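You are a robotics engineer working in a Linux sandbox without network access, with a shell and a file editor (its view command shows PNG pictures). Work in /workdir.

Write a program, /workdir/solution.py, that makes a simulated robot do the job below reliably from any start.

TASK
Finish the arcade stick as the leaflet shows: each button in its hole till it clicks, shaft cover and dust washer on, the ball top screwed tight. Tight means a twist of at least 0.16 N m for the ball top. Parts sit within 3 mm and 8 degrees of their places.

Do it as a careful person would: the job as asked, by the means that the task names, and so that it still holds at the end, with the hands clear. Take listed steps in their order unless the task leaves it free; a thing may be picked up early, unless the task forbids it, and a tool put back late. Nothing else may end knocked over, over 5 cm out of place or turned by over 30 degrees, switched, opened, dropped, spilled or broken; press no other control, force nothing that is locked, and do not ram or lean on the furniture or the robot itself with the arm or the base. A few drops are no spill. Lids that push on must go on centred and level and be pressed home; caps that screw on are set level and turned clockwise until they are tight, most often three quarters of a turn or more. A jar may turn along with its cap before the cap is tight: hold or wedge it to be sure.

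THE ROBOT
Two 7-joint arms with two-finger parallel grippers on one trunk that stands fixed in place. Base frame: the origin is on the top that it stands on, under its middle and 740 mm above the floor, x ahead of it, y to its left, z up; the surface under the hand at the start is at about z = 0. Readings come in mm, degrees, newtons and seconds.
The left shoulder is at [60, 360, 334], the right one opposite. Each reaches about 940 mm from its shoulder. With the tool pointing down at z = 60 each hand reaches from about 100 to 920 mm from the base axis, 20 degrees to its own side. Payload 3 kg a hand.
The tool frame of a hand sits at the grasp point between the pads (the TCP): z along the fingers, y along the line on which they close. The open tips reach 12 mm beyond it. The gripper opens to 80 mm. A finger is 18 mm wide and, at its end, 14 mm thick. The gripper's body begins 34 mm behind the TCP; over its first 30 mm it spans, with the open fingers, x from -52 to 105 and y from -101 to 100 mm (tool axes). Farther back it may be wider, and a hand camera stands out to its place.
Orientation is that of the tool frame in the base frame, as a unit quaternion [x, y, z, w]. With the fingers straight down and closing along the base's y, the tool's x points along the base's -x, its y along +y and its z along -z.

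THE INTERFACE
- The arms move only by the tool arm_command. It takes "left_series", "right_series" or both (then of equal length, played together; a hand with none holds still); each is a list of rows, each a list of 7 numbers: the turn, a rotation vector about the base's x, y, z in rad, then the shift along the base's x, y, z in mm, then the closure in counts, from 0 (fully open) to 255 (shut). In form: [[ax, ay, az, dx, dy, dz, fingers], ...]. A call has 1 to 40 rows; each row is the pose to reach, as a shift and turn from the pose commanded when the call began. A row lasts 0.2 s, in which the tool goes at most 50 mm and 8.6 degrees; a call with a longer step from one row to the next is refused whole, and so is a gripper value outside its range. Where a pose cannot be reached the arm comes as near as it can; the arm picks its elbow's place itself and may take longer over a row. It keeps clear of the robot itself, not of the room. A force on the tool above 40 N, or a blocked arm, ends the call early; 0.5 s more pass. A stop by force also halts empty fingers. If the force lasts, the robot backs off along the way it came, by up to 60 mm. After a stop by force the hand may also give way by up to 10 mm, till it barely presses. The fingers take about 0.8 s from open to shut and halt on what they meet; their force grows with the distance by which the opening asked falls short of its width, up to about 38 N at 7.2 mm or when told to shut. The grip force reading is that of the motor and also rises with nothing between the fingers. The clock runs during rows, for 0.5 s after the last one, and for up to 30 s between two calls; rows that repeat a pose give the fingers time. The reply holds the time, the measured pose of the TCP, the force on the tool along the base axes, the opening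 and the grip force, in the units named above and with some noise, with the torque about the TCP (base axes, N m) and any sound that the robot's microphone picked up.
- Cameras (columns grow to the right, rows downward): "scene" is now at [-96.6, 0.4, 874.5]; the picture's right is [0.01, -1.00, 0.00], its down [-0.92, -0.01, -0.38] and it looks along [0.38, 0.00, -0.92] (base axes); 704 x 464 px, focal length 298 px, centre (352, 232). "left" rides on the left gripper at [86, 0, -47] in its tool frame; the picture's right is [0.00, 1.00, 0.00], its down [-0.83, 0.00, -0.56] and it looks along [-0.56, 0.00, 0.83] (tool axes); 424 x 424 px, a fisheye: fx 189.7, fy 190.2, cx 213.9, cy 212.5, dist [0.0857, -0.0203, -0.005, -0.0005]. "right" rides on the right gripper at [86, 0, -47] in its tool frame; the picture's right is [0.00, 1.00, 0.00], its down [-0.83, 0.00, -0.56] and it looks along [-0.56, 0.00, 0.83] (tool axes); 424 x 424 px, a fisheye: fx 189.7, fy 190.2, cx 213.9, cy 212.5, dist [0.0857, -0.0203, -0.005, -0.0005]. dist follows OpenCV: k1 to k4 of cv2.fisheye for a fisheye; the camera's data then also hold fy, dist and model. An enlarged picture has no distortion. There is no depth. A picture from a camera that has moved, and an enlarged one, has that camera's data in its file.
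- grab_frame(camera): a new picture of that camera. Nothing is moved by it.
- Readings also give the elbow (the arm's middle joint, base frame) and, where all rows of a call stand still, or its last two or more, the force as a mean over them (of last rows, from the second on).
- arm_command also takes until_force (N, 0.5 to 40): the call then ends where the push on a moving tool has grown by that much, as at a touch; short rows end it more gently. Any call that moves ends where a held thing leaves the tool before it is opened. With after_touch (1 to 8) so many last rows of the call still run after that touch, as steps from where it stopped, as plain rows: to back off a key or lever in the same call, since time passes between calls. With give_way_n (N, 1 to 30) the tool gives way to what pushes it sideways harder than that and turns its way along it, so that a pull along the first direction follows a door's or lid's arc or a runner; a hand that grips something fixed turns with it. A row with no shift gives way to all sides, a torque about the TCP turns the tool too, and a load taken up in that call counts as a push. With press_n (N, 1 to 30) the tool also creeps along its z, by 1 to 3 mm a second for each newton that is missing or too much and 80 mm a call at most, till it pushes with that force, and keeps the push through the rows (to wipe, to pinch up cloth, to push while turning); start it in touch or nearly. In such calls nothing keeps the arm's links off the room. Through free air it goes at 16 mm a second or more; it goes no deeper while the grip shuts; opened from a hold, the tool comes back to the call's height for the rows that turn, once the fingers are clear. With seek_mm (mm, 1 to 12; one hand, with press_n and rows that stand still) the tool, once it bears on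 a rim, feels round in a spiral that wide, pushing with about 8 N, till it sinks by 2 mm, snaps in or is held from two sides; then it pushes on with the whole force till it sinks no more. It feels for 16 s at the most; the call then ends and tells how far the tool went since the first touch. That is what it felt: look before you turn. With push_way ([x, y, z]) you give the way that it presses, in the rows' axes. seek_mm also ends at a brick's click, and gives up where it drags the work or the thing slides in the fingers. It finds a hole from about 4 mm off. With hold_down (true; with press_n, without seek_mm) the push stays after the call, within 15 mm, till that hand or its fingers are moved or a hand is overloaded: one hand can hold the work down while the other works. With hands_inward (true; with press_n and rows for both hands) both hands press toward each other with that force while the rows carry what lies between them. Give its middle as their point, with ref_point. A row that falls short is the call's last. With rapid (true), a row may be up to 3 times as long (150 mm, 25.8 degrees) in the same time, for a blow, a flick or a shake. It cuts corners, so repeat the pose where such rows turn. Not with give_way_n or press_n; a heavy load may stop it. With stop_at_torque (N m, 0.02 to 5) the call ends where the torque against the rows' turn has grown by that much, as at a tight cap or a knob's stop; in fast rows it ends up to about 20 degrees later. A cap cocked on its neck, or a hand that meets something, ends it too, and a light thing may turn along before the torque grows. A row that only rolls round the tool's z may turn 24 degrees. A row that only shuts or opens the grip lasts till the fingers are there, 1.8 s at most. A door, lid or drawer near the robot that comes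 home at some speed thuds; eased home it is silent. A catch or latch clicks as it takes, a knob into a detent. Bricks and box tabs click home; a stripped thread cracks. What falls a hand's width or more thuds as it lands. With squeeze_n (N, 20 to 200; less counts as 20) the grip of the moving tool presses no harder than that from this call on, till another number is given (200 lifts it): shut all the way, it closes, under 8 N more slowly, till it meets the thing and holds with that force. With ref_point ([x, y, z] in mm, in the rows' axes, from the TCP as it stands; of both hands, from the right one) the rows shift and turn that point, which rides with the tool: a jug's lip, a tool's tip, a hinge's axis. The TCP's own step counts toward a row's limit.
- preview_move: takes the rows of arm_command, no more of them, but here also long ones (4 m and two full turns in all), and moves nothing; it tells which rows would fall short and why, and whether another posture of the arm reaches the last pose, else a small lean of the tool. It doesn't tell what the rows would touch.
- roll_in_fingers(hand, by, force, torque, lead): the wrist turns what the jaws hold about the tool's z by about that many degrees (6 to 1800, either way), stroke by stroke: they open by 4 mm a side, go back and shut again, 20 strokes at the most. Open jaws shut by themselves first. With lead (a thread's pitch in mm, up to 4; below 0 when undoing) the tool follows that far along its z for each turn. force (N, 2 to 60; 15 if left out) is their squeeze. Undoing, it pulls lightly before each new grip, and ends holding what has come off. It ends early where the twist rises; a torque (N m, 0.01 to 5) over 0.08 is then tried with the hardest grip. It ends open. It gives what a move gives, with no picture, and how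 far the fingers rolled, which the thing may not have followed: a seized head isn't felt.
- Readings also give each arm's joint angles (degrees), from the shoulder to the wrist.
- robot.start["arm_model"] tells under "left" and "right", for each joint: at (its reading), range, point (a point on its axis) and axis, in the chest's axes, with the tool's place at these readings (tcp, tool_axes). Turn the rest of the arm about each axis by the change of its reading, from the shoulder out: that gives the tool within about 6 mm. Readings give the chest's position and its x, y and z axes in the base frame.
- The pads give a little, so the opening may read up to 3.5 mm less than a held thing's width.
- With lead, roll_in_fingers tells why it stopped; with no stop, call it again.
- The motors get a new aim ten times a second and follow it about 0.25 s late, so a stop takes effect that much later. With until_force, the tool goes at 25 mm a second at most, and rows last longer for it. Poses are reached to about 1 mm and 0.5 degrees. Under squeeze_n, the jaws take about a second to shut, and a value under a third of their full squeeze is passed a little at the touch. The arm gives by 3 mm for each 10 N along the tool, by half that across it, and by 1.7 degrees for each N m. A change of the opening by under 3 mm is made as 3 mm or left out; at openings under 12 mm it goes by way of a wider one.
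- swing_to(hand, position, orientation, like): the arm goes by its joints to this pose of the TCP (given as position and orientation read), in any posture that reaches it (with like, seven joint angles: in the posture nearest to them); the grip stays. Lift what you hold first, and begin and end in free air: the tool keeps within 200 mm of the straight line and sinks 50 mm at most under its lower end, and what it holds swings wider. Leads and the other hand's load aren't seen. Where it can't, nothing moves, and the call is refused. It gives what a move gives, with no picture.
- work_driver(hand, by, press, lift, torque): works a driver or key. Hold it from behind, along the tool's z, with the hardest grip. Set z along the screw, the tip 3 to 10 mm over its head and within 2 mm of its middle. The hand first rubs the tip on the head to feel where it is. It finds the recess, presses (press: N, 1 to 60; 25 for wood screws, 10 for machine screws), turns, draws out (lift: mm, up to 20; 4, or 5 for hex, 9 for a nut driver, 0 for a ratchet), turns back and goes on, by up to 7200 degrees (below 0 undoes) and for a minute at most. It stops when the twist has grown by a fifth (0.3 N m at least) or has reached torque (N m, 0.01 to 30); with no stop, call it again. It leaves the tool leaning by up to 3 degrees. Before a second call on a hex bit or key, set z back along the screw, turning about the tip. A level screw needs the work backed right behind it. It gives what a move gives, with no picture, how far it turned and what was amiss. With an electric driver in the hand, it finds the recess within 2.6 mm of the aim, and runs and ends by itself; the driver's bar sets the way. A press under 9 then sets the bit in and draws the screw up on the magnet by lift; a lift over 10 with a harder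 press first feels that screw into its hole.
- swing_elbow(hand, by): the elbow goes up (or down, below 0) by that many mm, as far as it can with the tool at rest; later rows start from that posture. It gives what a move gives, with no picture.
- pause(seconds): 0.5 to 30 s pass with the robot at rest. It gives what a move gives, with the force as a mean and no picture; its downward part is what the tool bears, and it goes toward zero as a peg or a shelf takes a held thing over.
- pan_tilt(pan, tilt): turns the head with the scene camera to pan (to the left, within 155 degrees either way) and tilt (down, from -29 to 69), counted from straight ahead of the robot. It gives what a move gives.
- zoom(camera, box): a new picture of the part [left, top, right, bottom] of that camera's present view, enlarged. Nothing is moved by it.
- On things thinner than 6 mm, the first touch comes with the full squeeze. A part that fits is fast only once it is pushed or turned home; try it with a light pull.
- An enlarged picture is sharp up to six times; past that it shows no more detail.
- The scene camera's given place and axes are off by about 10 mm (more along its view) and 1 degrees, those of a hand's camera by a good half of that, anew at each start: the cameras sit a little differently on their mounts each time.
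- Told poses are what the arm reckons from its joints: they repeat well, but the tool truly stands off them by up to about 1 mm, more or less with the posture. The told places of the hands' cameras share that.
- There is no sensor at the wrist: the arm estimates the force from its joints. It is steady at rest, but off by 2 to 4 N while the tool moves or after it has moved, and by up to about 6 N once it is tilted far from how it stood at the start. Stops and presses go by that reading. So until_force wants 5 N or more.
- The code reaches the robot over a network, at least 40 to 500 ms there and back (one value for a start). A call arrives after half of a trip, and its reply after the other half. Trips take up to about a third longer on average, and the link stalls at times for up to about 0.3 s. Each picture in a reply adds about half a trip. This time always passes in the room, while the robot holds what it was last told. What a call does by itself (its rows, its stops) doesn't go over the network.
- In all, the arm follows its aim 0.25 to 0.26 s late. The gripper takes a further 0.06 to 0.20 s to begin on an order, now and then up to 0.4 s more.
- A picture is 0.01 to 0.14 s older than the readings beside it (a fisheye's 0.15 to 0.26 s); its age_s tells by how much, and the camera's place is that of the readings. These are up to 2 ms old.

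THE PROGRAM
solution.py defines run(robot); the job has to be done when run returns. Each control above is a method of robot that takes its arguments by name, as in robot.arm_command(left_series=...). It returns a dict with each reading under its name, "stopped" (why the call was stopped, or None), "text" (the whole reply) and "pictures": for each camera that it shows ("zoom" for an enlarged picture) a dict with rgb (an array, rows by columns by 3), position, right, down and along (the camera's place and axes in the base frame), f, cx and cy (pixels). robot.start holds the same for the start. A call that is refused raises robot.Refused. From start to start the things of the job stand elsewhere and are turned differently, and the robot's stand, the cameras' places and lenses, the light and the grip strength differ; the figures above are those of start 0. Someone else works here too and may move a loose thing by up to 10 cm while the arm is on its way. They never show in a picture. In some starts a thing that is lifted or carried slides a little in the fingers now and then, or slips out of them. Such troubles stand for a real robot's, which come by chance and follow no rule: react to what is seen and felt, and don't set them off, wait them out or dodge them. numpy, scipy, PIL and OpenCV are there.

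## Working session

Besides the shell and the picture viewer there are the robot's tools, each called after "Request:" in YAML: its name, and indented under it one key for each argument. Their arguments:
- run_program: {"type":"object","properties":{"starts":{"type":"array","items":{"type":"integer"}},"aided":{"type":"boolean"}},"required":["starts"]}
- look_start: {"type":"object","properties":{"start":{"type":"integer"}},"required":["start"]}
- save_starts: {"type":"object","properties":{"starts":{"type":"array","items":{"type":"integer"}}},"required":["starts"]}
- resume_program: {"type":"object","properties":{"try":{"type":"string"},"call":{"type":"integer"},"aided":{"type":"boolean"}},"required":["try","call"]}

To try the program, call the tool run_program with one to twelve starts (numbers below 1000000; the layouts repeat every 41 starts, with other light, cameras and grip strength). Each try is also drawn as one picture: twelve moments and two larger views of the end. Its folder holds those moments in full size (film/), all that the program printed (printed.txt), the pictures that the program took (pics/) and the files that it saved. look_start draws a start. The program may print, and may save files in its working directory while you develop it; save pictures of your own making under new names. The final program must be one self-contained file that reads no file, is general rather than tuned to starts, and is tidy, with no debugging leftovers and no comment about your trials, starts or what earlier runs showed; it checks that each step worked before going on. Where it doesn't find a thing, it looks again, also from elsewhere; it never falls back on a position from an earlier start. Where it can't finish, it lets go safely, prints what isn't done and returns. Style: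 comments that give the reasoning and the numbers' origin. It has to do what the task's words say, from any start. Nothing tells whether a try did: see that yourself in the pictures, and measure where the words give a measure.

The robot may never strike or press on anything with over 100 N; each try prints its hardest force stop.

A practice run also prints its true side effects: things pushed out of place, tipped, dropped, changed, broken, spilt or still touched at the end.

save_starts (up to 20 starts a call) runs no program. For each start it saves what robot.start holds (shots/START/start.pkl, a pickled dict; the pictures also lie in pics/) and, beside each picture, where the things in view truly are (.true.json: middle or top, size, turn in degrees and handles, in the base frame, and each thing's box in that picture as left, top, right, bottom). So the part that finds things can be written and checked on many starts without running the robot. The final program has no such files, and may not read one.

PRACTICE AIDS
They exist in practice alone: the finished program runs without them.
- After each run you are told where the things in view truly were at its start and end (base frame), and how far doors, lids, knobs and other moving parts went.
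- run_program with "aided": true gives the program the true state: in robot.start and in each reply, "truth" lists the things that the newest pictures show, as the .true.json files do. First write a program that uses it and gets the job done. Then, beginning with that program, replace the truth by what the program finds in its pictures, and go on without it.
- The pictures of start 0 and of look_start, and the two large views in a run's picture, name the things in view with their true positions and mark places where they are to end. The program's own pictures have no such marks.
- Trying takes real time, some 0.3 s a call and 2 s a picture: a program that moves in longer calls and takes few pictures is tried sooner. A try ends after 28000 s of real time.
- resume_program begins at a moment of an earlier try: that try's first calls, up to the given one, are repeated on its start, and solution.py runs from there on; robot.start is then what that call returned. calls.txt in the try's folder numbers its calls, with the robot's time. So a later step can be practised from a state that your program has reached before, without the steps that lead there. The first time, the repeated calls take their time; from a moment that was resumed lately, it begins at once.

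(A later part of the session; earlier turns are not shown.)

```bash
cd /workdir; cat src/g_job.py
```

```text
# ------------------------------------------------------------------------------------- the job

TRUST = 0.45  # the least support of a fit that is acted on; a wrong one gets about 0.3
ATTEMPTS = 12 # for one step; each regrasp and each slip uses one up

# How a part goes on: where its foot meets the case (over the panel), how far it is lowered from
# there, and how far it must have gone to be surely in its hole or over the shaft.
Entry = namedtuple("Entry", "height depth least")
ENTRIES = {COVER: Entry(37, 37, 22), WASHER: Entry(37, 31, 22), BALL: Entry(37, 9, 2)}
BUTTON_ENTRY = Entry(0, 7, 3)


class Job:
    def __init__(self, robot):
        self.robot, self.scene = robot, Camera(robot, "scene")
        self.arms = [Arm(robot, side) for side in ("left", "right")]
        self.done, self.case, self.board, self.table = [], None, None, None
        self.spots = []
        self.tried = []  # places from which the present step's part could not be had
        self.at_seat = False  # whether that part has been let go at its seat
        self.ball_axis = UP  # as the ball was last set down

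    # Moving about

    def room(self):
        spots = [spot for spot in self.spots if spot.alone > 0.6]
        return Room(self.case, self.board, spots, self.table.guess)

    def other(self, arm):
        return self.arms[arm is self.arms[0]]

    def choose(self, room, options, *over):
        """The least costly option that an arm can reach, and the way to a pose so far over it."""
        failed = []
        for option in by_cost(room, options):
            _, arm, pose, _ = option
            if not any(f.arm is arm and f.pose.steps_to(pose, 30, 20) < 1
                       and crowding(f.pose) < crowding(pose) + 1 for f in failed):
                self.park([self.other(arm)])  # only one arm is over the table at a time
                path = route(room, arm, pose.raised(*over), pose)
                if path:
                    return option, path
                failed.append(option)
            if len(failed) > 40:
                break
        raise Setback("no free way is in reach")

    def park(self, arms):
        for arm in arms:
            if arm.pose.steps_to(arm.home, 10, 5) > 1:
                path = self.table and route(self.room(), arm, arm.home)
                high = at_height(arm.pose.at, arm.home.at[2])
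                path = path or [arm.pose.placed(high), arm.pose.placed([LANE_X, *high[1:]]),
                                arm.home]
                expect(arm.go(*path), "an arm did not get home")

    # Looking

    def survey(self):
        self.park(self.arms)
        view = self.scene.zoom(FIELD)
        if self.case is None or support([view], self.case) < 0.6:
            case = find_case(view, self.done)
            expect(case, "the case is not to be seen")
            self.case = case
        self.table = Survey(view, self.case)
        self.spots = self.table.spots
        for spot in self.spots:
            if WASHER in spot.kinds and spot.alone > 0.8 and spot.levels[0] == Board.SEAT:
                self.board = find_board(view, spot.at) or self.board

    def calibrate_hand(self, arm):
        """Views of the case from all round, near and far, tell how the camera sits on the hand."""
        self.survey()
        room, views, sides = self.room(), [], []
        arm.camera.error = np.zeros(6)
        for side, height in ((-25, 250), (-90, 150), (25, 135), (90, 190), (-55, 190), (55, 150)):
            pose = Pose(at_height(self.case.at, height), arm.easy_yaw(self.case.at) + side)
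            # So far back the camera faces the middle of the panel.
            pose = pose.placed(pose.world([0.67 * (height + 47 - PANEL) - 86, 0, 0]))
            path = route(room, arm, pose) or route(room, arm, pose.placed([330, 0, height]))
            if path:
                arm.travel(*path)
                views.append(arm.look(self.case.world(grid((-105, 115), (-80, 80), [0.]))))
                sides.append(side)
                if len(views) > 3 and np.ptp(sides) > 140:
                    break
        error, case = calibrate(views, *rough_calibration(views, self.case), (8, 1), 10)
        expect(all(support([corrected(view, error)], case) > 0.6 for view in views),
               "the views of the case disagree")
        arm.camera.error, self.case = error, case

    def calibrate_scene(self):
        """The case, as the hands measured it, tells how the scene camera stands."""
        self.park(self.arms)
        self.scene.error = np.zeros(6)
        view = self.scene.zoom(FIELD)
        seen = find_case(view, self.done)
        expect(seen and distance(seen.at, self.case.at) < 60, "the case was moved")
        error = np.r_[(self.case.at - seen.at) @ view.axes, 0, 0, 0]
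        self.scene.error, _ = calibrate([view], self.case, error, (12, 1.2), 0.01)

    def outlooks(self):
        """The spots that the scene camera shows; then those that the hand cameras show, one
        stretch of table after the other, looking back at what the scene camera cannot see."""
        yield self.spots
        room = self.room()
        for target in grid((420., 180.), (0., 280., -280.), [0.]):
            options = []
            for arm, yaw in product(self.arms, range(90, 271, 45)):
                pose = Pose(target + 300 * UP, arm.unwound(target, yaw)).moved([60, 0, 0, 0, 0, 0])
                options.append(Option(0.1 * abs(yaw - 180) + arm.strain(pose), arm, pose, 80))
            option, path = self.choose(room, options, 0)
            option.arm.closure = 0
            option.arm.travel(*path)
            yield Survey(option.arm.look(target + 190 * circle(8)), self.case).spots

    def locate(self, kind):
        """The spot that looks most like this kind and has not been tried in vain."""
        found = []
        for spots in self.outlooks():
            found += [(spot.likeness(kind), spot) for spot in spots if kind in spot.kinds
                      and all(distance(spot.at, place) > 12 for place in self.tried)]
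            if any(likeness > 0.3 for likeness, _ in found):
                break
        if not any(likeness > 0.05 for likeness, _ in found):
            self.tried = []
            raise Setback(f"no {kind.name} is to be seen")
        return max(found, key=lambda pair: pair[0])[1]

    def examine(self, arm, spot, guess):
        """The part at this spot, as the hand camera sees it from over the grasp."""
        view = arm.look(around(guess.at, 42))
        view.screens.append(self.case)
        part, trust = max((recognise(view, k, spot.place(level), level, 7)
                           for k in spot.kinds for level in self.levels(spot)), key=lambda f: f[1])
        expect(trust > TRUST and part.kind is guess.kind,
               f"no {guess.kind.name} is at {spot.at[:2].round()}")
        if part.kind is BALL:
            return find_socket(view, part) or guess.placed(part.at)
        return part

    def inspect_ball(self, arm):
        """A ball may lie on any side, so the other hand looks where its hole is."""
        looker, room = self.other(arm), self.room()
        # The hands face each other over the middle of the table, clear of all that stands on it.
        for hand in (arm, looker):
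            path = route(room, hand, Pose([360, 90 * hand.sign, 220], -90 * hand.sign, -60))
            expect(path, "the ball cannot be shown to the other hand")
            hand.travel(*path)
        for eye, pitch in ((looker, -60), (arm, -60), (looker, -5)):
            arm.travel(Pose(arm.pose.at, arm.pose.yaw, pitch))
            held = arm.held.carried_by(arm.tool)
            view = eye.look(around(held.at, 26))
            view.screens += arm.screens()
            ball = fit([view], Part(BALL, held.at, view.at - held.at), 3, 0.01, (6, 4, 2, 1, 1))
            ball = find_socket(view, ball)
            if ball:
                arm.held = Part(BALL, arm.held.at, ball.axis @ arm.tool.axes)
                return
        arm.held = Part(BALL, arm.held.at, (0, 1, -0.5))  # only a pad can hide it from all three

    def levels(self, spot):
        on_board = self.board and self.board.covers(spot.place(Board.HEIGHT))
        return [level for level in spot.levels
                if level != Board.HEIGHT or on_board or WASHER in spot.kinds]

    def measure_held(self, arm):
        """The jaws centre the part, but along their pads it may have slid and turned."""
        view = arm.look(around(arm.tool.world(arm.held.at), 36))
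        guess = arm.held.carried_by(arm.tool)
        turning = 0.01 if guess.kind is BALL else (1.5, 6, 1.5)
        part = fit([view], guess, (5, 1, 5), turning, (6, 4, 2.5, 1.5, 1, 1), frame=arm.tool.axes)
        expect(support([view], part) > 0.3, "the part is not seen in the fingers")
        arm.held = part.seen_from(arm.tool)
        return part

    def measure_case(self, arm, step, screens):
        """The step's seat alone shows too few edges, so the nearest button holes are in view too."""
        view = arm.look(np.vstack([around(self.case.mouth(step), 45),
                                   self.case.world((10, -7, 0) + 35 * circle(8))]))
        case = fit([view], self.case, (3, 3, 0.01), (0.01, 0.01, 0.5), (5, 3, 2, 1, 1), screens)
        expect(support([view], case, screens) > TRUST, "the case is not where it was")
        self.case = case

    def measure_seated(self, arm, step):
        """How far the step's part stands over its seat."""
        self.measure_case(arm, step, [self.case.seated(step)])
        seated = self.case.seated(step)
        view = arm.look(around(seated.at, 40))
        part = fit([view], seated, (0.4, 0.4, 8), 1, (6, 4, 2, 1, 1), [self.case.block()])
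        self.at_seat = support([view], part, [self.case.block()]) > TRUST
        expect(self.at_seat, f"the {step.kind.name} is not at its seat")
        return part.at[2] - seated.at[2]

    # Handling

    def fetch(self, kind):
        """Finds a part of this kind, grips and lifts it; gives the arm that holds it."""
        spot = self.locate(kind)
        self.spots = [other for other in self.spots if distance(other.at, spot.at) > 12]
        self.tried.append(spot.at)
        room, arm = self.room(), None
        part = Part(kind, spot.at, self.ball_axis if kind is BALL else UP).resting(spot.levels[0])
        for _ in range(5):
            option, path = self.choose(room, grasps(room, self.arms, part), *HOVER)
            if option.arm is arm and arm.pose.steps_to(path[-1], 15, 16) < 1:
                break
            arm = option.arm
            arm.closure = closure_for(option.opening)
            arm.travel(*path)
            part = self.examine(arm, spot, part)
        else:
            raise Setback(f"the views of the {kind.name} disagree")
        self.tried.pop()
        arm.closure = closure_for(option.opening)
        arm.travel(path[-1], option.pose.raised(HOVER[0]), pace=15)
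        arm.go(option.pose, pace=3, until_force=8)
        expect(distance(arm.pose.at, option.pose.at) < 2.5, "the fingers met something")
        # The thin cover and washer get the lightest grip there is.
        arm.set_jaws(0, squeeze_n=20 if kind.shape.bore else 200)
        expect(arm.opening > 5, f"the {kind.name} is not between the fingers")
        held = part.seen_from(arm.tool)
        arm.held = held.placed(held.at * [1, 0, 1])
        arm.travel(arm.pose.raised(HOVER[0]), arm.pose.raised(*HOVER), pace=20)
        return arm

    def let_go(self, arm, rise):
        arm.held = None
        arm.set_jaws(arm.opening + 10)
        arm.travel(arm.pose.raised(rise), pace=15)

    def set_down(self, arm):
        """Stands the held part on a free spot, as upright as the hand can get it."""
        room = self.room()
        best = np.clip(righting_pitch(arm.held), *PITCHES)
        pitches = best - np.sign(best) * np.arange(0, min(abs(best), 12) + 0.1, 3)
        options = [option for place in room.clearings(arm.pose.at)
                   for option in placings(arm, place, pitches)]
        option, path = self.choose(room, options, 30)
        arm.travel(*path)
        arm.go(option.pose.raised(8), pace=10, until_force=8)
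        arm.go(option.pose.raised(-1), pace=1.5, until_force=6)
        if arm.held.kind is BALL:
            ball = arm.held.carried_by(arm.tool)
            self.ball_axis = ball.axis if ball.tilt > SPHERE.topple else UP
        self.let_go(arm, 60)

    def put_on(self, arm, step):
        """Lowers the held part into its hole or over the shaft."""
        def pitch():
            return 0. if step.kind is BALL else righting_pitch(arm.held)

        entry, room = ENTRIES.get(step.kind, BUTTON_ENTRY), self.room()
        foot = self.case.mouth(step) + (entry.height - entry.depth) * UP
        arm.travel(*self.choose(room, placings(arm, foot, [pitch()]), entry.depth + 22)[1])
        for tries_left in (2, 1, 0):
            self.measure_case(arm, step, [self.measure_held(arm)])
            expect(goes_on(arm.held, leeway=8), "the part has turned in the fingers")
            pose = holding(arm.held, self.case.mouth(step) + entry.height * UP, arm.pose.yaw, pitch())
            arm.travel(pose.raised(4), pace=10)
            # A chamfer that draws the part to the middle ends the first push early.
            for _ in range(2):
                if arm.go(pose.raised(-entry.depth), pace=1.2, until_force=8):
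                    break
            if pose.at[2] - arm.pose.at[2] < entry.least and not tries_left:
                arm.stay(3, press_n=8, seek_mm=4, push_way=[0, 0, -1])
            expect(arm.opening > 5, "the part slipped")
            if pose.at[2] - arm.pose.at[2] > entry.least:
                self.at_seat = True
                return
            arm.travel(pose.raised(22), pace=10)
        raise Setback(f"the {step.kind.name} does not go on")

    def press_home(self, arm, step):
        """Shut fingers press the button in. Its tabs hold it 5 mm over its seat and give at under
        16 N; the arm yields 3 mm for each 10 N, so an aim 1 mm under the seat makes 20 N."""
        for under in (1, 3, 5):
            arm.set_jaws(0, squeeze_n=20)
            home = Pose(self.case.seated(step).at + (step.kind.shape.top + TIPS) * UP, arm.pose.yaw)
            arm.go(home.raised(9), pace=4, until_force=8)
            arm.go(home.raised(-under), pace=1.2, until_force=30)
            clicked = "snap" in arm.text or "click" in arm.text
            arm.travel(home.raised(32), pace=15)
            if self.measure_seated(arm, step) < (2.5 if clicked else 1.2):
                return
        self.at_seat = False
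        raise Setback(f"the {step.kind.name} does not click home")

    def screw_tight(self, arm, step):
        """The ball runs down about 6 turns. The hand creeps up its round top meanwhile, so it is
        set back to the ball's middle after every 4 strokes."""
        grip = self.case.seated(step).at + 6 * UP
        for _ in range(12):
            if arm.held is None:
                arm.closure = closure_for(46)
                arm.travel(Pose(grip, arm.pose.yaw), pace=8)
            arm.held = None
            # Half as much again as the 0.16 N m asked for covers the error of the reading.
            arm.read(self.robot.roll_in_fingers(hand=arm.side, by=600, torque=0.25, lead=1))
            arm.closure = closure_for(arm.opening)
            tight = "rose to the torque" in arm.text
            if tight:
                break
        arm.travel(Pose(grip + 45 * UP, arm.pose.yaw), pace=15)
        height = self.measure_seated(arm, step)
        if tight and height < 2:
            return
        self.at_seat = False
        raise Setback("the ball top does not run down its thread")

    def return_to_seat(self, step):
        """Brings a hand back over a part that is at its seat, but not yet known to be home."""
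        over = self.case.seated(step).at + 60 * UP
        options = [Option(arm.strain(pose) + arm.effort(pose), arm, pose, 50)
                   for arm, side in product(self.arms, range(-90, 91, 30))
                   for pose in [Pose(over, arm.easy_yaw(over) + side)]]
        option, path = self.choose(self.room(), options, 0)
        option.arm.travel(*path)
        self.measure_seated(option.arm, step)
        return option.arm

    def attempt(self, step):
        """Tells whether the step is done; if not, its part was stood up for a better grasp."""
        self.survey()
        if self.at_seat:
            arm = self.return_to_seat(step)
        else:
            arm = self.fetch(step.kind)
            if step.kind is BALL:
                self.inspect_ball(arm)
            if not goes_on(arm.held, leeway=8):
                self.set_down(arm)
                return False
            self.put_on(arm, step)
            if step.kind is not BALL:
                self.let_go(arm, 25 if step in BUTTON_STEPS else 50)
        if step in BUTTON_STEPS:
            self.press_home(arm, step)
        elif step.kind is BALL:
            self.screw_tight(arm, step)
        elif self.measure_seated(arm, step) > 2.5:
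            raise Setback(f"the {step.kind.name} stands too high")
        return True

    def recover(self):
        """Puts down what is still held and lifts the hands clear."""
        for arm in self.arms:
            arm.stay()
            if arm.held and arm.opening > 5:
                self.set_down(arm)
            elif arm.closure == 255 and arm.opening > 5:
                self.let_go(arm, 60)
            arm.held = None

    def persist(self, action, *arguments):
        """Tries an action until it works; False from it means that it is to be gone on with."""
        upset = False
        for _ in range(ATTEMPTS):
            try:
                if upset:
                    self.recover()
                upset = False
                if action(*arguments) is not False:
                    return True
            except (Setback, self.robot.Refused) as trouble:
                print(f"Setback: {trouble}")
                upset = True
        return False

    def run(self):
        if (all(self.persist(self.calibrate_hand, arm) for arm in self.arms)
                and self.persist(self.calibrate_scene)):
            for step in STEPS:
                self.at_seat, self.tried = False, []
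                if not self.persist(self.attempt, step):
                    self.persist(self.recover)
                    break
                self.done.append(step)
        self.persist(self.park, self.arms)
        missing = [step.kind.name for step in STEPS if step not in self.done]
        print("Not done: " + ", ".join(missing) if missing else "The arcade stick is finished.")


def run(robot):
    Job(robot).run()
```

```bash
cd /workdir; cat dev/hook.py dev/trace.py dev/x3.py dev/lib.py tools/show.sh; ls runs | tail -20; ls shots; nproc
```

```text
# ---- development only
import builtins as _b, pickle as _pk, time as _t, traceback as _tb
np.set_printoptions(precision=2,suppress=True,linewidth=200)
_log=open('log.txt','w')
def log(*a): _b.print(*a,file=_log,flush=True)
def _extra(r): return ' | '.join(l for l in r['text'].split('\n') if not l.startswith(('left_','right_','time_s','chest','head','stops so')))
class Proxy:
    def __init__(s,robot):
        s._r=robot;s.start=robot.start;s.Refused=robot.Refused;s._f=open('calls.pkl','wb');s.n=0;s.truth=robot.start.get('truth');s._dump('start',{},robot.start)
    def _dump(s,name,kw,r): _pk.dump((name,kw,dict(r)),s._f);s._f.flush()
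    def __getattr__(s,name):
        def call(**kw):
            s.n+=1
            try: r=getattr(s._r,name)(**kw)
            except s.Refused as e:
                log(f'  [{s.n}] REFUSED',name,e);s._dump(name,kw,{'refused':str(e)});raise
            s._dump(name,kw,r)
            if r.get('truth'): s.truth=r['truth']
            side='left' if 'left_series' in kw or kw.get('hand')=='left' else 'right'
            o={k:v for k,v in kw.items() if 'series' not in k and k!='box'}
            if 'time_s' in r: log(f"  [{s.n}] {r['time_s']}s {name[:3]} {side[0]} {len(kw.get(side+'_series',[]))} {o or ''} at",r[side+'_position'],'f',r[side+'_force'],'tz',r[side+'_ft_torque'][2],'w',r[side+'_gripper_width'],_extra(r)[:260])
            elif name=='preview_move': log(f'  [{s.n}] preview',side[0],_extra(r)[:150])
            else: log(f'  [{s.n}]',name,o)
            return r
        return call
# traces of the job's steps against the truth (development only)
_P=[None];_n=[0]
def _truth(kind,at):
    T=[o for o in (_P[0].truth or []) if kind.name in o['name']]
    if not T: return ''
    o=min(T,key=lambda o:distance(o['centre'],at));return f"off {at-np.array(o['centre'])} true tilt {o['tilt']}"
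def _snap(view,bodies,tag,screens=()):
    im=np.clip(view.rgb*1.15,0,255).astype(np.uint8);im=cv2.resize(im,None,fx=1.5,fy=1.5,interpolation=cv2.INTER_CUBIC)
    for b in bodies:
        pts,n,off,sure=trace(view,b,1.5,screens)
        for p,s in zip(view.pixels(pts)*1.5,sure): cv2.circle(im,(int(p[0]),int(p[1])),1,(0,255,255) if s>.5 else (255,0,255),-1)
    cv2.putText(im,f'{_P[0].n} {tag}',(3,16),0,.55,(255,255,0));cv2.imwrite(f'v{_P[0].n:03d}.jpg',im[...,::-1])
_views=open('views.pkl','wb');_last=[None]
def _wrap(cls,name,after=None,before=None):
    f=getattr(cls,name) if cls else globals()[name]
    def g(*a,**k):
        if before: before(*a,**k)
        t=_t.process_time();r=f(*a,**k)
        if after: after(r,*a,**k)
        return r
    setattr(cls,name,g) if cls else globals().__setitem__(name,g)
def _b2(b): return (type(b).__name__,b.at,b.axes,getattr(b,'half',None),getattr(getattr(b,'kind',None),'name',None))
def _look(v,arm,*a):
    _last[0]=v;_pk.dump(dict(n=_P[0].n,side=arm.side,rgb=v.rgb.astype(np.uint8),at=v.at,axes=v.axes,f=v.f,c=v.centre,tool=_b2(arm.tool),opening=arm.opening,
        arms=[(_b2(x.tool),x.opening,x.held and _b2(x.held)) for x in _J[0].arms],case=_b2(_J[0].case),done=len(_J[0].done),truth=_P[0].truth),_views);_views.flush()
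_wrap(Arm,'look',_look)
_rec=[]
_wrap(None,'recognise',lambda r,v,k,at,lv,reach:_rec.append((r,lv)) if reach>5 else None)
_wrap(Job,'choose',lambda r,s,room,o,*ab:log('CHOOSE',r[0].arm.side,r[0].pose.at,'yaw',round(r[0].pose.yaw),'pitch',round(r[0].pose.pitch,1),'cost',round(r[0].cost,1),'best',round(min(x.cost for x in o),1),'crowd',round(crowding(r[0].pose),1),'way',[int(p.at[2]) for p in r[1]]))
_ex=Job.examine
def _examine(s,arm,spot,g):
    _rec.clear();kind=g.kind
    try: return _ex(s,arm,spot,g)
    finally:
        if _rec:
            (p,t),lv=max(_rec,key=lambda r:r[0][1]);_snap(_last[0],[p],f'{p.kind.name} {t:.2f}')
            log('EXAMINE',kind.name,'spot',_truth(kind,spot.at),'| found',p.kind.name,p.at,'tilt',round(p.tilt,1),_truth(p.kind,p.at),[(r[0].kind.name[:3],lv,round(float(r[1]),2)) for r,lv in _rec])
Job.examine=_examine
def _held(p,s,arm):
    v=_last[0]
    log('HELD',arm.held.at,'axis',arm.held.axis,'support',round(support([v],p),2),_truth(p.kind,p.at));_snap(v,[p,s.case],'held')
_wrap(Job,'measure_held',_held)
_mc=Job.measure_case
def _mcase(s,arm,st,sc):
    o=s.case
    try: _mc(s,arm,st,sc)
    finally: v=_last[0];_snap(v,[s.case],'case',sc);log('CASE',s.case.at,round(heading(s.case.axes[:,0]),2),'moved',s.case.at-o.at,'support',round(support([v],s.case,sc),2))
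Job.measure_case=_mcase
_wrap(Job,'measure_seated',lambda r,s,arm,st:(log('SEATED',st.kind.name,round(r,2),_truth(st.kind,s.case.seated(st).at)),_snap(_last[0],[s.case.seated(st)],f'seated {r:.1f}',[s.case.block()])))
_wrap(None,'calibrate',lambda r,vs,*a:log('CALIB',r[0][:3],np.degrees(r[0][3:]),r[1].at,round(heading(r[1].axes[:,0]),2),[round(float(support([corrected(v,r[0])],r[1])),2) for v in vs],[(o['centre'],o['yaw']) for o in _P[0].truth or [] if 'case' in o['name']]))
_wrap(Job,'attempt',before=lambda s,st:log('=== STEP',STEPS.index(st),st.kind.name))
_wrap(Job,'survey',lambda r,s:log('SURVEY',' '.join(f"{p.kinds[0].name[:3]}({p.at[0]:.0f},{p.at[1]:.0f})" for p in s.spots if p.alone>.7),'board',s.board and s.board.at))
_wrap(None,'find_socket',lambda r,v,b:(log('SOCKET',r and (r.axis,round(r.tilt,1)),_truth(BALL,b.at)),_snap(v,[r or b],'socket')))
_wrap(Job,'inspect_ball',lambda r,s,arm:log('INSPECTED',arm.held.axis,round(held_tilt(arm.held,0),1)))
_wrap(Job,'locate',lambda r,s,k:log('LOCATE',r.at,round(r.likeness(k),2),'alone',round(r.alone,2),r.levels))
def print(*a): _b.print(f'[{_P[0].n}]',*a);log('!!!',*a)
_J=[None]
def run(robot):
    _P[0]=robot=Proxy(robot);_J[0]=job=Job(robot)
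    try: main(job)
    except Exception: log(_tb.format_exc());raise
    finally: log('CPU',_t.process_time())
def main(job): job.run()
def _ball(): return [(o['centre'],o['tilt'],o['yaw']) for o in _P[0].truth if 'ball' in o['name']]
def main(job):
    for arm in job.arms: job.calibrate_hand(arm)
    job.calibrate_scene();job.survey()
    if abs(job.case.at[0]-320)<3:
        arm=job.arms[1];room=job.room();place=next(room.clearings(np.array([400,-300,0])));log('PLACE',place)
        arm.closure=closure_for(45)
        for pitch in (-36,-30,57,63):
            opts=[Option(arm.strain(p)+arm.effort(p),arm,p,45) for y in range(0,360,15) for p in [Pose(at_height(place,34),arm.unwound(place,y),pitch)]]
            o,path=job.choose(room,opts,30);arm.travel(*path,o.pose.raised(3))
            arm.go(o.pose.raised(-23),pace=1,until_force=6);log('TOUCH',pitch,arm.pose.at,arm.pose.pitch,arm.force)
            arm.go(arm.pose.raised(60))
    for pitch in (42,48,-30,45,20):
        job.survey();log('BALL',_ball())
        arm=job.fetch(BALL);o=job.other(arm)
        hold,look=(Pose([360,90*a.sign,220],-90*a.sign,-60) for a in (arm,o))
        path=route(job.room(),arm,hold);log('ROUTE',path and len(path));arm.travel(*path)
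        path=route(job.room(),o,look);log('ROUTE',path and len(path));o.travel(*path)
        at=arm.tool.world(arm.held.at)
        o.look(around(at,26));arm.look(around(at,26));log('BALL',_ball())
        job.park([o])
        arm.held=Part(BALL,arm.held.at,Pose(np.zeros(3),0,pitch).axes.T@UP)
        job.set_down(arm);at=arm.pose.at-[0,0,60]
        for k in range(2):
            arm.look(around(at,50));log('BALL down',pitch,round(arm.pose.pitch),_ball());job.robot.pause(seconds=8)
import glob,pickle,sys,numpy as np,cv2
from PIL import Image
np.set_printoptions(precision=2,suppress=True,linewidth=200)
exec(''.join(open(f).read() for f in sorted(glob.glob('/workdir/src/*.py'))))
def mkview(p,corr=None,screens=()):
    axes=np.column_stack([p['right'],p['down'],p['along']]);u,_,vt=np.linalg.svd(axes);axes=u@vt
    return View(cv2.GaussianBlur(p['rgb'].astype(np.float32),(0,0),0.7),p['position'],axes,p['f'],(p['cx'],p['cy']),screens)
def overlay(view,bodies,scale=1,reach=1.5,screens=(),text='',gain=1.0,crop=None):
    im=cv2.resize(np.clip(view.rgb*gain,0,255).astype(np.uint8),None,fx=scale,fy=scale,interpolation=cv2.INTER_CUBIC)
    allp=[]
    for b in bodies:
        pts,n,off,sure=trace(view,b,reach,screens)
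        for p,q,s in zip(view.pixels(pts)*scale,view.pixels(pts+n*off[:,None])*scale,sure):
            cv2.circle(im,(int(p[0]),int(p[1])),1,(0,255,255) if s>.5 else (255,0,255),-1)
            if s>.5: cv2.line(im,(int(p[0]),int(p[1])),(int(q[0]),int(q[1])),(255,255,255),1)
        allp.append(view.pixels(pts)*scale)
    if crop:
        a=np.vstack(allp+[view.pixels(bodies[0].at)[None]*scale]);c=(a.min(0)+a.max(0))/2;h=max(40,(a.max(0)-a.min(0)).max()*.65)
        im=cv2.resize(cv2.getRectSubPix(im,(int(2*h),int(2*h)),(float(c[0]),float(c[1]))),(crop,crop),interpolation=cv2.INTER_AREA)
    for k,t in enumerate(text.split('\n')): cv2.putText(im,t,(3,12+13*k),0,.4,(255,255,0))
    return im
def tile(ims,cols,out='/workdir/pics/a.png'):
    H=max(i.shape[0] for i in ims);W=max(i.shape[1] for i in ims)
    m=np.zeros((H*((len(ims)+cols-1)//cols),W*cols,3),np.uint8)
    for k,i in enumerate(ims): m[H*(k//cols):H*(k//cols)+i.shape[0],W*(k%cols):W*(k%cols)+i.shape[1]]=i
    Image.fromarray(m).save(out)
def calls(run):
    f=open(f'/workdir/runs/{run}/calls.pkl','rb');out=[]
    while True:
        try: out.append(pickle.load(f))
        except EOFError: return out
KINDS={k.name:k for k in(RED,YELLOW,BLUE,GREEN,ORANGE,COVER,WASHER,BALL)}
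def views(run):
    f=open(f'/workdir/runs/{run}/views.pkl','rb');out={}
    while True:
        try: d=pickle.load(f)
        except EOFError: return out
        tool=Body(*d['tool'][1:3]);d['tool']=tool
        d['case']=Case(d['case'][1],heading(d['case'][2][:,0]),STEPS[:d['done']])
        d['view']=View(d['rgb'].astype(np.float32),d['at'],d['axes'],d['f'],d['c'],[b.carried_by(tool) for b in finger_boxes(d['opening'])+HAND_BOXES[:1]]);out[d['n']]=d
#!/bin/bash
# the job-level lines of a run's log
grep -v "^  \[" /workdir/runs/$1/log.txt | cut -c1-${2:-230}
014_start0
015_start0
016_start0
017_start0
017_start11
017_start12
017_start4
018_start0
018_start1
018_start2
018_start3
019_start0
020_start0
020_start18
020_start6
020_start9
021_start0
021_start17
021_start6
021_start9
0
1
10
11
12
13
14
15
16
17
18
19
2
3
4
5
6
7
8
9
2
```

View /workdir/start0/pics/000_scene.png

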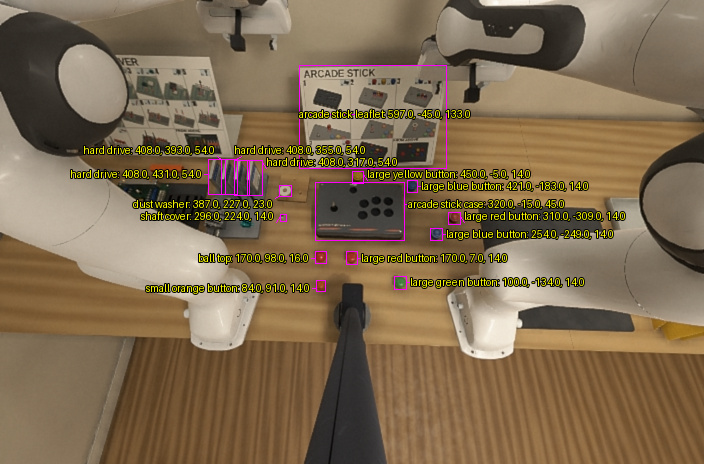

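```bash
cd /workdir; tools/show.sh 021_start6 200 | head -150
```

```text
SURVEY red(187,-192) red(193,323) red(264,-287) red(434,230) yel(225,255) gre(158,13) blu(284,-169) blu(419,13) dus(305,299) sha(386,99) sha(388,-56) sha(417,189) sha(443,426) sha(445,470) sha(445,513
CALIB [-8.56 -3.82 -2.88] [-0.08  0.09 -0.09] [269.9   35.01  52.5 ] -89.79 [0.8, 0.86, 0.89, 0.9] [([270.0, 35.0, 45.0], -90.0)]
SURVEY red(187,-192) red(193,323) red(264,-287) red(434,230) yel(225,255) gre(158,13) blu(284,-169) blu(419,13) dus(305,299) sha(386,110) sha(388,-42) sha(388,4) sha(417,189) sha(443,426) sha(445,470)
CALIB [-3.69  5.39  2.96] [-0.82  0.68 -0.42] [269.54  34.44  52.5 ] -89.34 [0.84, 0.9, 0.88, 0.8] [([270.0, 35.0, 45.0], -90.0)]
CALIB [ 7.55 -3.17 13.1 ] [-0.77  0.18  0.04] [269.54  34.44  52.5 ] -89.34 [0.94] [([270.0, 35.0, 45.0], -90.0)]
=== STEP 0 red button
SURVEY red(178,-199) red(184,307) red(253,-293) red(419,214) yel(216,240) gre(150,2) blu(273,-176) blu(404,2) dus(294,283) sha(402,174) sha(428,406) board [293.67 282.75  -0.  ]
LOCATE [ 253.13 -292.66   14.5 ] 1.05 alone 1.0 (0, 10.0)
CHOOSE left [ 253.13 -292.66   30.2 ] yaw -90 pitch 0.0 cost 10.4 best 8.9 crowd 0.0 way [399, 399, 135, 135, 90]
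EXAMINE red button spot off [ 3.13 -2.66  0.5 ] true tilt 0 | found red button [ 249.43 -290.39   14.24] tilt 0.7 off [-0.57 -0.39  0.24] true tilt 0 [('red', 0, 0.76), ('bal', 0, 0.42), ('ora', 0, 0.
CHOOSE left [ 249.45 -290.3    29.94] yaw -105 pitch 0.0 cost 1.1 best 1.1 crowd 0.0 way [135, 135, 89]
CHOOSE left [292.35 -51.56  76.25] yaw -105 pitch 0.6 cost 3.5 best 3.5 crowd 0.0 way [135, 135, 105]
HELD [-0.14 -0.1  16.3 ] axis [ 0.02 -0.01 -1.  ] support 0.84 off [ 0.32  0.31 -0.8 ] true tilt 1
CASE [269.14  35.71  52.5 ] -89.43 moved [-0.4   1.27 -0.  ] support 0.7
CASE [269.28  35.45  52.5 ] -89.53 moved [ 0.14 -0.26 -0.  ] support 0.68
SEATED red button 1.32 off [-0.03  0.63 -1.4 ] true tilt 0
CASE [269.19  35.33  52.5 ] -89.54 moved [-0.08 -0.12 -0.  ] support 0.69
SEATED red button 1.36 off [-0.12  0.51 -1.4 ] true tilt 0
CASE [269.16  35.55  52.5 ] -89.63 moved [-0.03  0.22  0.  ] support 0.69
SEATED red button -0.34 off [-0.29  0.7  -0.4 ] true tilt 0
=== STEP 1 yellow button
SURVEY red(178,-199) red(184,307) red(419,214) yel(216,240) gre(150,2) blu(273,-176) blu(404,2) dus(294,283) sha(402,174) sha(428,406) board [293.68 282.74  -0.  ]
LOCATE [215.55 239.96  14.5 ] 1.09 alone 1.0 (0, 10.0)
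CHOOSE right [215.55 239.96  30.2 ] yaw 105 pitch 0.0 cost 10.3 best 8.5 crowd 0.0 way [399, 399, 135, 135, 90]
EXAMINE yellow button spot off [-3.45 -3.04  0.5 ] true tilt 0 | found yellow button [218.83 242.5   14.49] tilt 0.2 off [-0.17 -0.5   0.49] true tilt 0 [('yel', 0, 0.83)]
CHOOSE right [218.8  242.49  30.19] yaw 105 pitch 0.0 cost 0.9 best 0.9 crowd 0.0 way [135, 135, 90]
CHOOSE right [293.37 -13.44  75.83] yaw 105 pitch -0.0 cost 4.3 best 4.3 crowd 0.0 way [135, 135, 104]
HELD [-0.29  0.2  14.75] axis [ 0.02  0.01 -1.  ] support 0.88 off [-0.86  0.14  0.66] true tilt 1
CASE [269.3   34.31  52.5 ] -89.4 moved [ 0.14 -1.24 -0.  ] support 0.89
CASE [269.29  34.29  52.5 ] -89.31 moved [-0.   -0.02 -0.  ] support 0.92
SEATED yellow button 0.7 off [-0.11 -0.42 -1.4 ] true tilt 0
=== STEP 2 blue button
SURVEY red(178,-199) red(184,307) red(419,214) gre(150,2) blu(273,-177) blu(404,3) dus(294,283) sha(402,174) sha(428,406) board [293.66 282.72  -0.  ]
LOCATE [404.22   2.51  14.5 ] 1.24 alone 1.0 (0, 10.0)
CHOOSE left [404.01   2.51  30.22] yaw 0 pitch -6.0 cost 9.5 best 6.2 crowd 0.0 way [400, 400, 135, 135, 90]
EXAMINE blue button spot off [1.22 0.51 0.5 ] true tilt 0 | found blue button [403.48   1.88  14.2 ] tilt 0.6 off [ 0.48 -0.12  0.2 ] true tilt 0 [('blu', 0, 0.71)]
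CHOOSE left [403.33   1.82  29.91] yaw 0 pitch -3.0 cost 8.2 best 1.5 crowd 0.0 way [135, 135, 89]
CHOOSE left [281.37  22.24  76.48] yaw 0 pitch -2.6 cost 4.1 best 4.1 crowd 0.0 way [135, 135, 105]
HELD [ 0.48 -0.18 16.12] axis [-0.03 -0.01 -1.  ] support 0.85 off [-0.15  0.5  -0.43] true tilt 1
CASE [269.44  34.86  52.5 ] -89.43 moved [ 0.15  0.57 -0.  ] support 0.71
CASE [269.5   34.58  52.5 ] -89.41 moved [ 0.06 -0.28  0.  ] support 0.67
SEATED blue button 1.04 off [-0.38 -0.29 -1.4 ] true tilt 0
=== STEP 3 blue button
SURVEY red(178,-199) red(184,307) red(419,214) gre(150,2) blu(273,-176) dus(294,283) sha(402,174) sha(428,406) board [293.68 282.75  -0.  ]
LOCATE [ 272.88 -176.43   14.5 ] 1.2 alone 1.0 (0, 10.0)
CHOOSE left [ 272.88 -176.43   30.2 ] yaw -30 pitch 0.0 cost 8.3 best 8.0 crowd 0.0 way [400, 400, 135, 135, 90]
EXAMINE blue button spot off [ 2.88 -1.43  0.5 ] true tilt 0 | found blue button [ 270.52 -175.36   14.22] tilt 0.6 off [ 0.52 -0.36  0.22] true tilt 0 [('blu', 0, 0.77)]
CHOOSE left [ 270.44 -175.35   29.92] yaw -45 pitch 0.0 cost 1.6 best 1.1 crowd 0.0 way [135, 135, 89]
CHOOSE left [253.35 -51.62  75.82] yaw -45 pitch 0.1 cost 1.8 best 1.8 crowd 0.0 way [135, 135, 104]
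HELD [ 0.14 -0.2  15.71] axis [ 0.02 -0.   -1.  ] support 0.84 off [ 0.2   0.03 -0.41] true tilt 1
CASE [269.09  34.62  52.5 ] -89.53 moved [-0.41  0.04 -0.  ] support 0.66
CASE [269.21  34.82  52.5 ] -89.57 moved [ 0.12  0.19 -0.  ] support 0.64
SEATED blue button 1.04 off [-0.15 -0.31 -1.4 ] true tilt 0
=== STEP 4 red button
SURVEY red(178,-199) red(184,307) red(419,214) gre(150,2) dus(294,283) sha(402,174) sha(428,406) sha(430,492) board [293.65 282.73  -0.  ]
LOCATE [ 177.69 -199.01   14.5 ] 0.99 alone 1.0 (0, 10.0)
CHOOSE left [ 177.69 -199.01   30.2 ] yaw -60 pitch 0.0 cost 9.2 best 8.3 crowd 0.0 way [400, 400, 135, 135, 90]
EXAMINE red button spot off [ 2.69 -3.01  0.5 ] true tilt 0 | found red button [ 175.2  -196.28   14.12] tilt 0.6 off [ 0.2  -0.28  0.12] true tilt 0 [('red', 0, 0.76), ('bal', 0, 0.41), ('ora', 0, 0.
CHOOSE left [ 175.22 -196.36   29.82] yaw -60 pitch 0.0 cost 1.0 best 1.0 crowd 0.0 way [135, 135, 89]
CHOOSE left [254.32 -11.91  75.09] yaw -60 pitch -0.7 cost 1.8 best 1.8 crowd 0.0 way [135, 135, 104]
HELD [-1.05 -0.16 15.62] axis [-0.01  0.   -1.  ] support 0.83 off [-0.1  -0.42 -0.71] true tilt 1
CASE [269.75  34.97  52.5 ] -89.62 moved [0.54 0.15 0.  ] support 0.57
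CASE [269.9   34.34  52.5 ] -89.69 moved [ 0.15 -0.63  0.  ] support 0.59
SEATED red button 0.04 off [ 0.16 -0.74 -1.4 ] true tilt 0
=== STEP 5 green button
SURVEY red(184,307) red(419,214) gre(150,2) dus(294,283) sha(402,174) sha(428,406) board [293.69 282.72  -0.  ]
LOCATE [150.16   2.19  14.5 ] 1.18 alone 1.0 (0, 10.0)
CHOOSE right [150.27   2.19  30.21] yaw 180 pitch -3.0 cost 11.4 best 7.2 crowd 0.0 way [400, 400, 200, 200, 90]
EXAMINE green button spot off [ 2.16 -1.81  0.5 ] true tilt 0 | found green button [148.18   3.35  14.27] tilt 0.7 off [ 0.18 -0.65  0.27] true tilt 0 [('gre', 0, 0.78)]
CHOOSE right [148.19   3.34  29.98] yaw 180 pitch -3.0 cost 2.2 best 1.0 crowd 0.0 way [135, 135, 89]
CHOOSE right [243.26  26.08  76.02] yaw 180 pitch -3.9 cost 2.6 best 2.6 crowd 0.0 way [135, 135, 105]
HELD [ 0.04  0.21 15.2 ] axis [-0.04  0.01 -1.  ] support 0.84 off [ 0.01 -0.37 -0.36] true tilt 1
CASE [269.46  35.2   52.5 ] -89.54 moved [-0.43  0.87  0.  ] support 0.72
CASE [269.36  34.75  52.5 ] -89.39 moved [-0.1  -0.46  0.  ] support 0.73
SEATED green button 0.44 off [-0.55 -0.54 -1.4 ] true tilt 0
=== STEP 6 orange button
SURVEY red(184,307) red(419,214) dus(294,283) sha(402,174) sha(428,406) board [293.64 282.73  -0.  ]
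LOCATE [184.37 306.91  14.5 ] 1.09 alone 1.0 (0, 10.0)
CHOOSE right [185.29 305.31  30.75] yaw 120 pitch -36.0 cost 150.1 best 51.3 crowd 10.0 way [400, 400, 200, 200, 84]
EXAMINE orange button spot off [-2.63 -1.09  0.5 ] true tilt 0 | found orange button [187.33 308.86  14.79] tilt 0.7 off [0.33 0.86 0.79] true tilt 0 [('red', 0, 0.27), ('bal', 0, 0.22), ('ora', 0, 0.
CHOOSE right [190.24 303.74  28.25] yaw 120 pitch -33.0 cost 138.4 best 41.6 crowd 6.5 way [135, 135, 82]
CHOOSE right [ 330.94 -188.93   27.82] yaw 150 pitch -32.5 cost 5.7 best 5.5 crowd 0.0 way [135, 135, 57]
=== STEP 6 orange button
SURVEY red(328,-187) red(419,214) dus(294,283) sha(402,175) sha(428,406) board [293.65 282.68  -0.  ]
LOCATE [ 328.48 -187.26   14.5 ] 0.98 alone 1.0 (0, 10.0)
CHOOSE left [ 328.48 -187.26   30.2 ] yaw 0 pitch 0.0 cost 7.8 best 7.8 crowd 0.0 way [400, 400, 135, 135, 90]
EXAMINE orange button spot off [ 2.48 -0.26  0.5 ] true tilt 0 | found orange button [ 326.58 -187.77   14.54] tilt 0.7 off [ 0.58 -0.77  0.54] true tilt 0 [('red', 0, 0.22), ('bal', 0, 0.21), ('ora',
CHOOSE left [ 326.5  -187.82   30.24] yaw 0 pitch 0.0 cost 1.4 best 1.4 crowd 0.0 way [135, 135, 90]
CHOOSE left [327.01  57.28  76.03] yaw 0 pitch 0.6 cost 3.4 best 3.4 crowd 0.0 way [135, 135, 105]
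HELD [-0.08 -0.28 16.15] axis [ 0.03 -0.01 -1.  ] support 0.83 off [-0.46 -0.59  0.35] true tilt 1
CASE [270.24  34.64  52.5 ] -89.71 moved [ 0.88 -0.11  0.  ] support 0.76
CASE [270.36  34.86  52.5 ] -89.86 moved [0.11 0.22 0.  ] support 0.79
SEATED orange button 1.93 off [ 0.3  0.  -1.4] true tilt 0
CASE [270.33  34.7   52.5 ] -89.9 moved [-0.03 -0.16  0.  ] support 0.78
SEATED orange button -0.39 off [ 0.29 -0.2  -0.4 ] true tilt 0
=== STEP 7 shaft cover
SURVEY red(419,214) dus(294,283) sha(402,174) sha(428,406) board [293.71 282.78  -0.  ]
LOCATE [401.87 174.3   13.5 ] 0.94 alone 1.0 (0, 10.0)
CHOOSE left [397.04 173.01  27.5 ] yaw 15 pitch 0.0 cost 45.0 best 5.0 crowd 0.0 way [400, 400, 135, 135, 87]
EXAMINE shaft cover spot off [-2.13  0.3  -0.5 ] true tilt 0 | found shaft cover [403.67 173.92  13.3 ] tilt 0.1 off [-0.33 -0.08 -0.7 ] true tilt 0 [('sha', 0, 0.84)]
CHOOSE left [398.84 172.62  27.3 ] yaw 15 pitch 0.0 cost 40.7 best 0.7 crowd 0.0 way [135, 135, 87]
CHOOSE left [265.7  116.23  79.81] yaw -135 pitch 0.0 cost 48.0 best 22.1 crowd 0.0 way [135, 138, 138]
HELD [-5.87 -0.22 14.41] axis [-0.02 -0.   -1.  ] support 0.69 off [-0.25 -0.16 -0.41] true tilt 0
CASE [270.02  34.32  52.5 ] -89.88 moved [-0.31 -0.38  0.  ] support 0.64
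CASE [269.82  34.74  52.5 ] -89.9 moved [-0.2   0.43  0.  ] support 0.66
SEATED shaft cover -0.8 off [-0.32 -0.27 -0.  ] true tilt 0
=== STEP 8 dust washer
SURVEY red(419,214) dus(294,283) sha(428,406) board [293.64 282.66  -0.  ]
LOCATE [293.88 282.75  23.  ] 1.28 alone 1.0 (22.0, 10.0, 0)
CHOOSE right [293.88 282.75  31.  ] yaw 105 pitch 0.0 cost 10.6 best 8.8 crowd 0.0 way [399, 300, 91]
EXAMINE dust washer spot off [-3.12 -0.25  0.  ] true tilt 0 | found dust washer [296.69 284.41  23.22] tilt 0.7 off [-0.31  1.41  0.22] true tilt 0 [('dus', 22.0, 0.92), ('dus', 10.0, 0.38), ('dus', 
CHOOSE right [296.71 284.31  31.23] yaw 105 pitch -3.0 cost 2.0 best 1.3 crowd 0.0 way [135, 135, 91]
CHOOSE right [261.79 112.3   68.02] yaw 105 pitch -2.6 cost 1.9 best 1.9 crowd 0.0 way [135, 135, 121]
HELD [0.75 0.17 7.75] axis [-0.05  0.01 -1.  ] support 0.81 off [0.02 0.69 0.52] true tilt 0
CASE [270.29  35.27  52.5 ] -89.34 moved [0.47 0.53 0.  ] support 0.73
CASE [270.31  34.99  52.5 ] -89.05 moved [ 0.02 -0.29  0.  ] support 0.7
SEATED dust washer -0.06 off [-0.98 -0.15  0.5 ] true tilt 0
=== STEP 9 ball top
SURVEY red(419,214) sha(428,406) board [293.64 282.66  -0.  ]
LOCATE [419.17 214.21  14.5 ] 1.11 alone 1.0 (0, 10.0)
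CHOOSE right [413.7  214.21  22.14] yaw 0 pitch -18.0 cost 73.8 best 4.8 crowd 0.0 way [399, 399, 135, 135, 80]
SOCKET (array([-0.02,  0.04, -1.  ]), 177.2) off [ 0.91 -1.55 -0.44] true tilt 175
EXAMINE ball top spot off [-1.83  0.21 -1.5 ] true tilt 175 | found ball top [421.91 212.45  15.56] tilt 0.0 off [ 0.91 -1.55 -0.44] true tilt 175 [('red', 0, 0.41), ('bal', 0, 0.84), ('ora', 0, 0.33)
CHOOSE right [416.42 212.47  22.15] yaw 0 pitch -18.0 cost 419.3 best 331.7 crowd 0.0 way [135, 135, 80]
!!! Setback: the ball cannot be shown to the other hand
CHOOSE right [ 324.67 -244.75   24.81] yaw -15 pitch 57.0 cost 423.7 best 405.7 crowd 0.0 way [135, 135, 54]
=== STEP 9 ball top
SURVEY red(326,-246) sha(428,406) board [293.64 282.66  -0.  ]
LOCATE [ 325.59 -246.08   14.5 ] 1.15 alone 1.0 (0, 10.0)
CHOOSE left [ 321.82 -244.85   26.05] yaw -198 pitch 57.0 cost 88.6 best 81.4 crowd 0.0 way [399, 399, 135, 135, 70]
EXAMINE ball top spot off [ 4.59 -1.08 -1.5 ] true tilt 95 | found red button [ 321.45 -243.85   14.56] tilt 0.1 off [  29.45 -192.85  -32.44] true tilt 0 [('red', 0, 0.84), ('bal', 0, 0.81), ('ora', 
!!! Setback: no ball top is at [ 326. -246.]
=== STEP 9 ball top
SURVEY red(326,-246) board [293.64 282.66  -0.  ]
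CHOOSE left [480.   0. 300.] yaw -180 pitch 0.0 cost 0.0 best 0.0 crowd 0.0 way [399, 300, 300]
CHOOSE left [480. 280. 300.] yaw -135 pitch 0.0 cost 4.5 best 4.5 crowd 0.0 way [300, 300, 300]
CHOOSE right [ 480. -280.  300.] yaw 135 pitch 0.0 cost 4.5 best 4.5 crowd 0.0 way [399, 300, 300]
CHOOSE left [240.   0. 300.] yaw -180 pitch 0.0 cost 0.0 best 0.0 crowd 0.0 way [399, 399, 300, 300, 300]
!!! Setback: no free way is in reach
=== STEP 9 ball top
SURVEY red(326,-246) sha(428,406) board [293.64 282.66  -0.  ]
CHOOSE left [480.   0. 300.] yaw -180 pitch 0.0 cost 0.0 best 0.0 crowd 0.0 way [399, 300, 300]
CHOOSE left [480. 280. 300.] yaw -135 pitch 0.0 cost 4.5 best 4.5 crowd 0.0 way [300, 300, 300]
CHOOSE right [ 480. -280.  300.] yaw 135 pitch 0.0 cost 4.5 best 4.5 crowd 0.0 way [400, 300, 300]
CHOOSE left [240.   0. 300.] yaw -180 pitch 0.0 cost 0.0 best 0.0 crowd 0.0 way [399, 399, 300, 300, 300]
!!! Setback: no free way is in reach
=== STEP 9 ball top
SURVEY red(326,-246) sha(428,406) board [293.64 282.66  -0.  ]
CHOOSE left [480.   0. 300.] yaw -180 pitch 0.0 cost 0.0 best 0.0 crowd 0.0 way [399, 300, 300]
CHOOSE left [480. 280. 300.] yaw -135 pitch 0.0 cost 4.5 best 4.5 crowd 0.0 way [300, 300, 300]
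```

```bash
cd /workdir; grep -n "snap\|click" runs/021_start*/log.txt | cut -c1-330 | head -30; grep -n -B3 -A12 "=== STEP 1 " runs/021_start6/log.txt | cut -c1-260 | head -60
```

```text
runs/021_start0/log.txt:77:  [61] 123.8s arm r 12 {'until_force': 30} at [341.4, -101.1, 73.4] f [-4.1, 2.0, -0.2] tz 0.02 w 0.0 right joints allow a turn about the tool's z of: [110.0, -260.0] | heard: snap | stopped in row 12 (right hand): the force on the tool passed its limit at 40 N (the readings are from after the stop); t
runs/021_start17/log.txt:77:  [61] 125.8s arm r 11 {'until_force': 30} at [291.5, -101.2, 73.1] f [-0.8, -0.5, 0.9] tz 0.2 w 0.0 right joints allow a turn about the tool's z of: [100.0, -270.0] | heard: snap | stopped in row 10 (right hand): the force on the tool passed its limit at 40 N (the readings are from after the stop); t
runs/021_start6/log.txt:84:  [66] 138.2s arm l 14 {'until_force': 30} at [292.2, -50.2, 73.0] f [1.6, 3.0, 12.5] tz 0.21 w 0.0 left joints allow a turn about the tool's z of: [210.0, -200.0] | heard: snap
runs/021_start6/log.txt:347:  [254] 503.4s arm l 12 {'until_force': 30} at [328.5, 56.6, 73.1] f [-2.5, 2.1, 13.1] tz 0.25 w 0.0 left joints allow a turn about the tool's z of: [250.0, -120.0] | heard: snap
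runs/021_start9/log.txt:135:!!! Setback: the yellow button does not click home
runs/021_start9/log.txt:240:  [174] 326.7s arm r 13 {'until_force': 30} at [333.1, 60.7, 73.2] f [-4.0, -6.1, 14.8] tz -0.01 w 0.0 right joints allow a turn about the tool's z of: [100.0, -310.0] | heard: snap
runs/021_start9/log.txt:351:  [251] 468.5s arm l 13 {'until_force': 30} at [375.0, 23.9, 73.4] f [-3.2, 0.4, 13.1] tz 0.24 w 0.0 left joints allow a turn about the tool's z of: [280.0, -130.0] | heard: snap
87-CASE [269.16  35.55  52.5 ] -89.63 moved [-0.03  0.22  0.  ] support 0.69
88-  [69] zoom {'camera': 'left'}
89-SEATED red button -0.34 off [-0.29  0.7  -0.4 ] true tilt 0
90:=== STEP 1 yellow button
91-  [70] preview l every row is in reach
92-  [71] 148.8s arm l 36  at [330.2, 659.6, 400.6] f [1.3, -0.5, 1.9] tz 0.01 w 0.0 left joints allow a turn about the tool's z of: [240.0, -200.0]
93-  [72] zoom {'camera': 'scene'}
94-SURVEY red(178,-199) red(184,307) red(419,214) yel(216,240) gre(150,2) blu(273,-176) blu(404,2) dus(294,283) sha(402,174) sha(428,406) board [293.68 282.74  -0.  ]
95-LOCATE [215.55 239.96  14.5 ] 1.09 alone 1.0 (0, 10.0)
96-  [73] preview r right hand would fall short: row 7, 8 (row 7: the arm would meet the robot's body; short by 27.0 mm and 0.0 degrees; no clear posture reaches the last
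97-  [74] preview r right hand would fall short: row 6, 7, 8 (row 6: the arm would meet the other arm; short by 41.0 mm and 0.0 degrees; no clear posture reaches the last
98-  [75] preview r right hand would fall short: row 6, 7, 8 (row 6: the arm would meet the other arm; short by 60.0 mm and 0.0 degrees; no clear posture reaches the last
99-  [76] preview r right hand would fall short: row 7, 8, 9 (row 7: the arm would meet the other arm; short by 52.0 mm and 0.0 degrees; no clear posture reaches the last
100-  [77] preview r right hand would fall short: row 7, 8, 9 (row 7: the arm would meet the other arm; short by 66.0 mm and 0.0 degrees; no clear posture reaches the last
101-  [78] preview r right hand would fall short: row 8, 9 (row 8: the arm would meet the robot's body; short by 20.0 mm and 0.0 degrees; no clear posture reaches the last
102-  [79] preview r right hand would fall short: row 9, 10 (row 9: the arm would meet the other arm; short by 85.0 mm and 0.0 degrees; another posture of the arm reaches 
```

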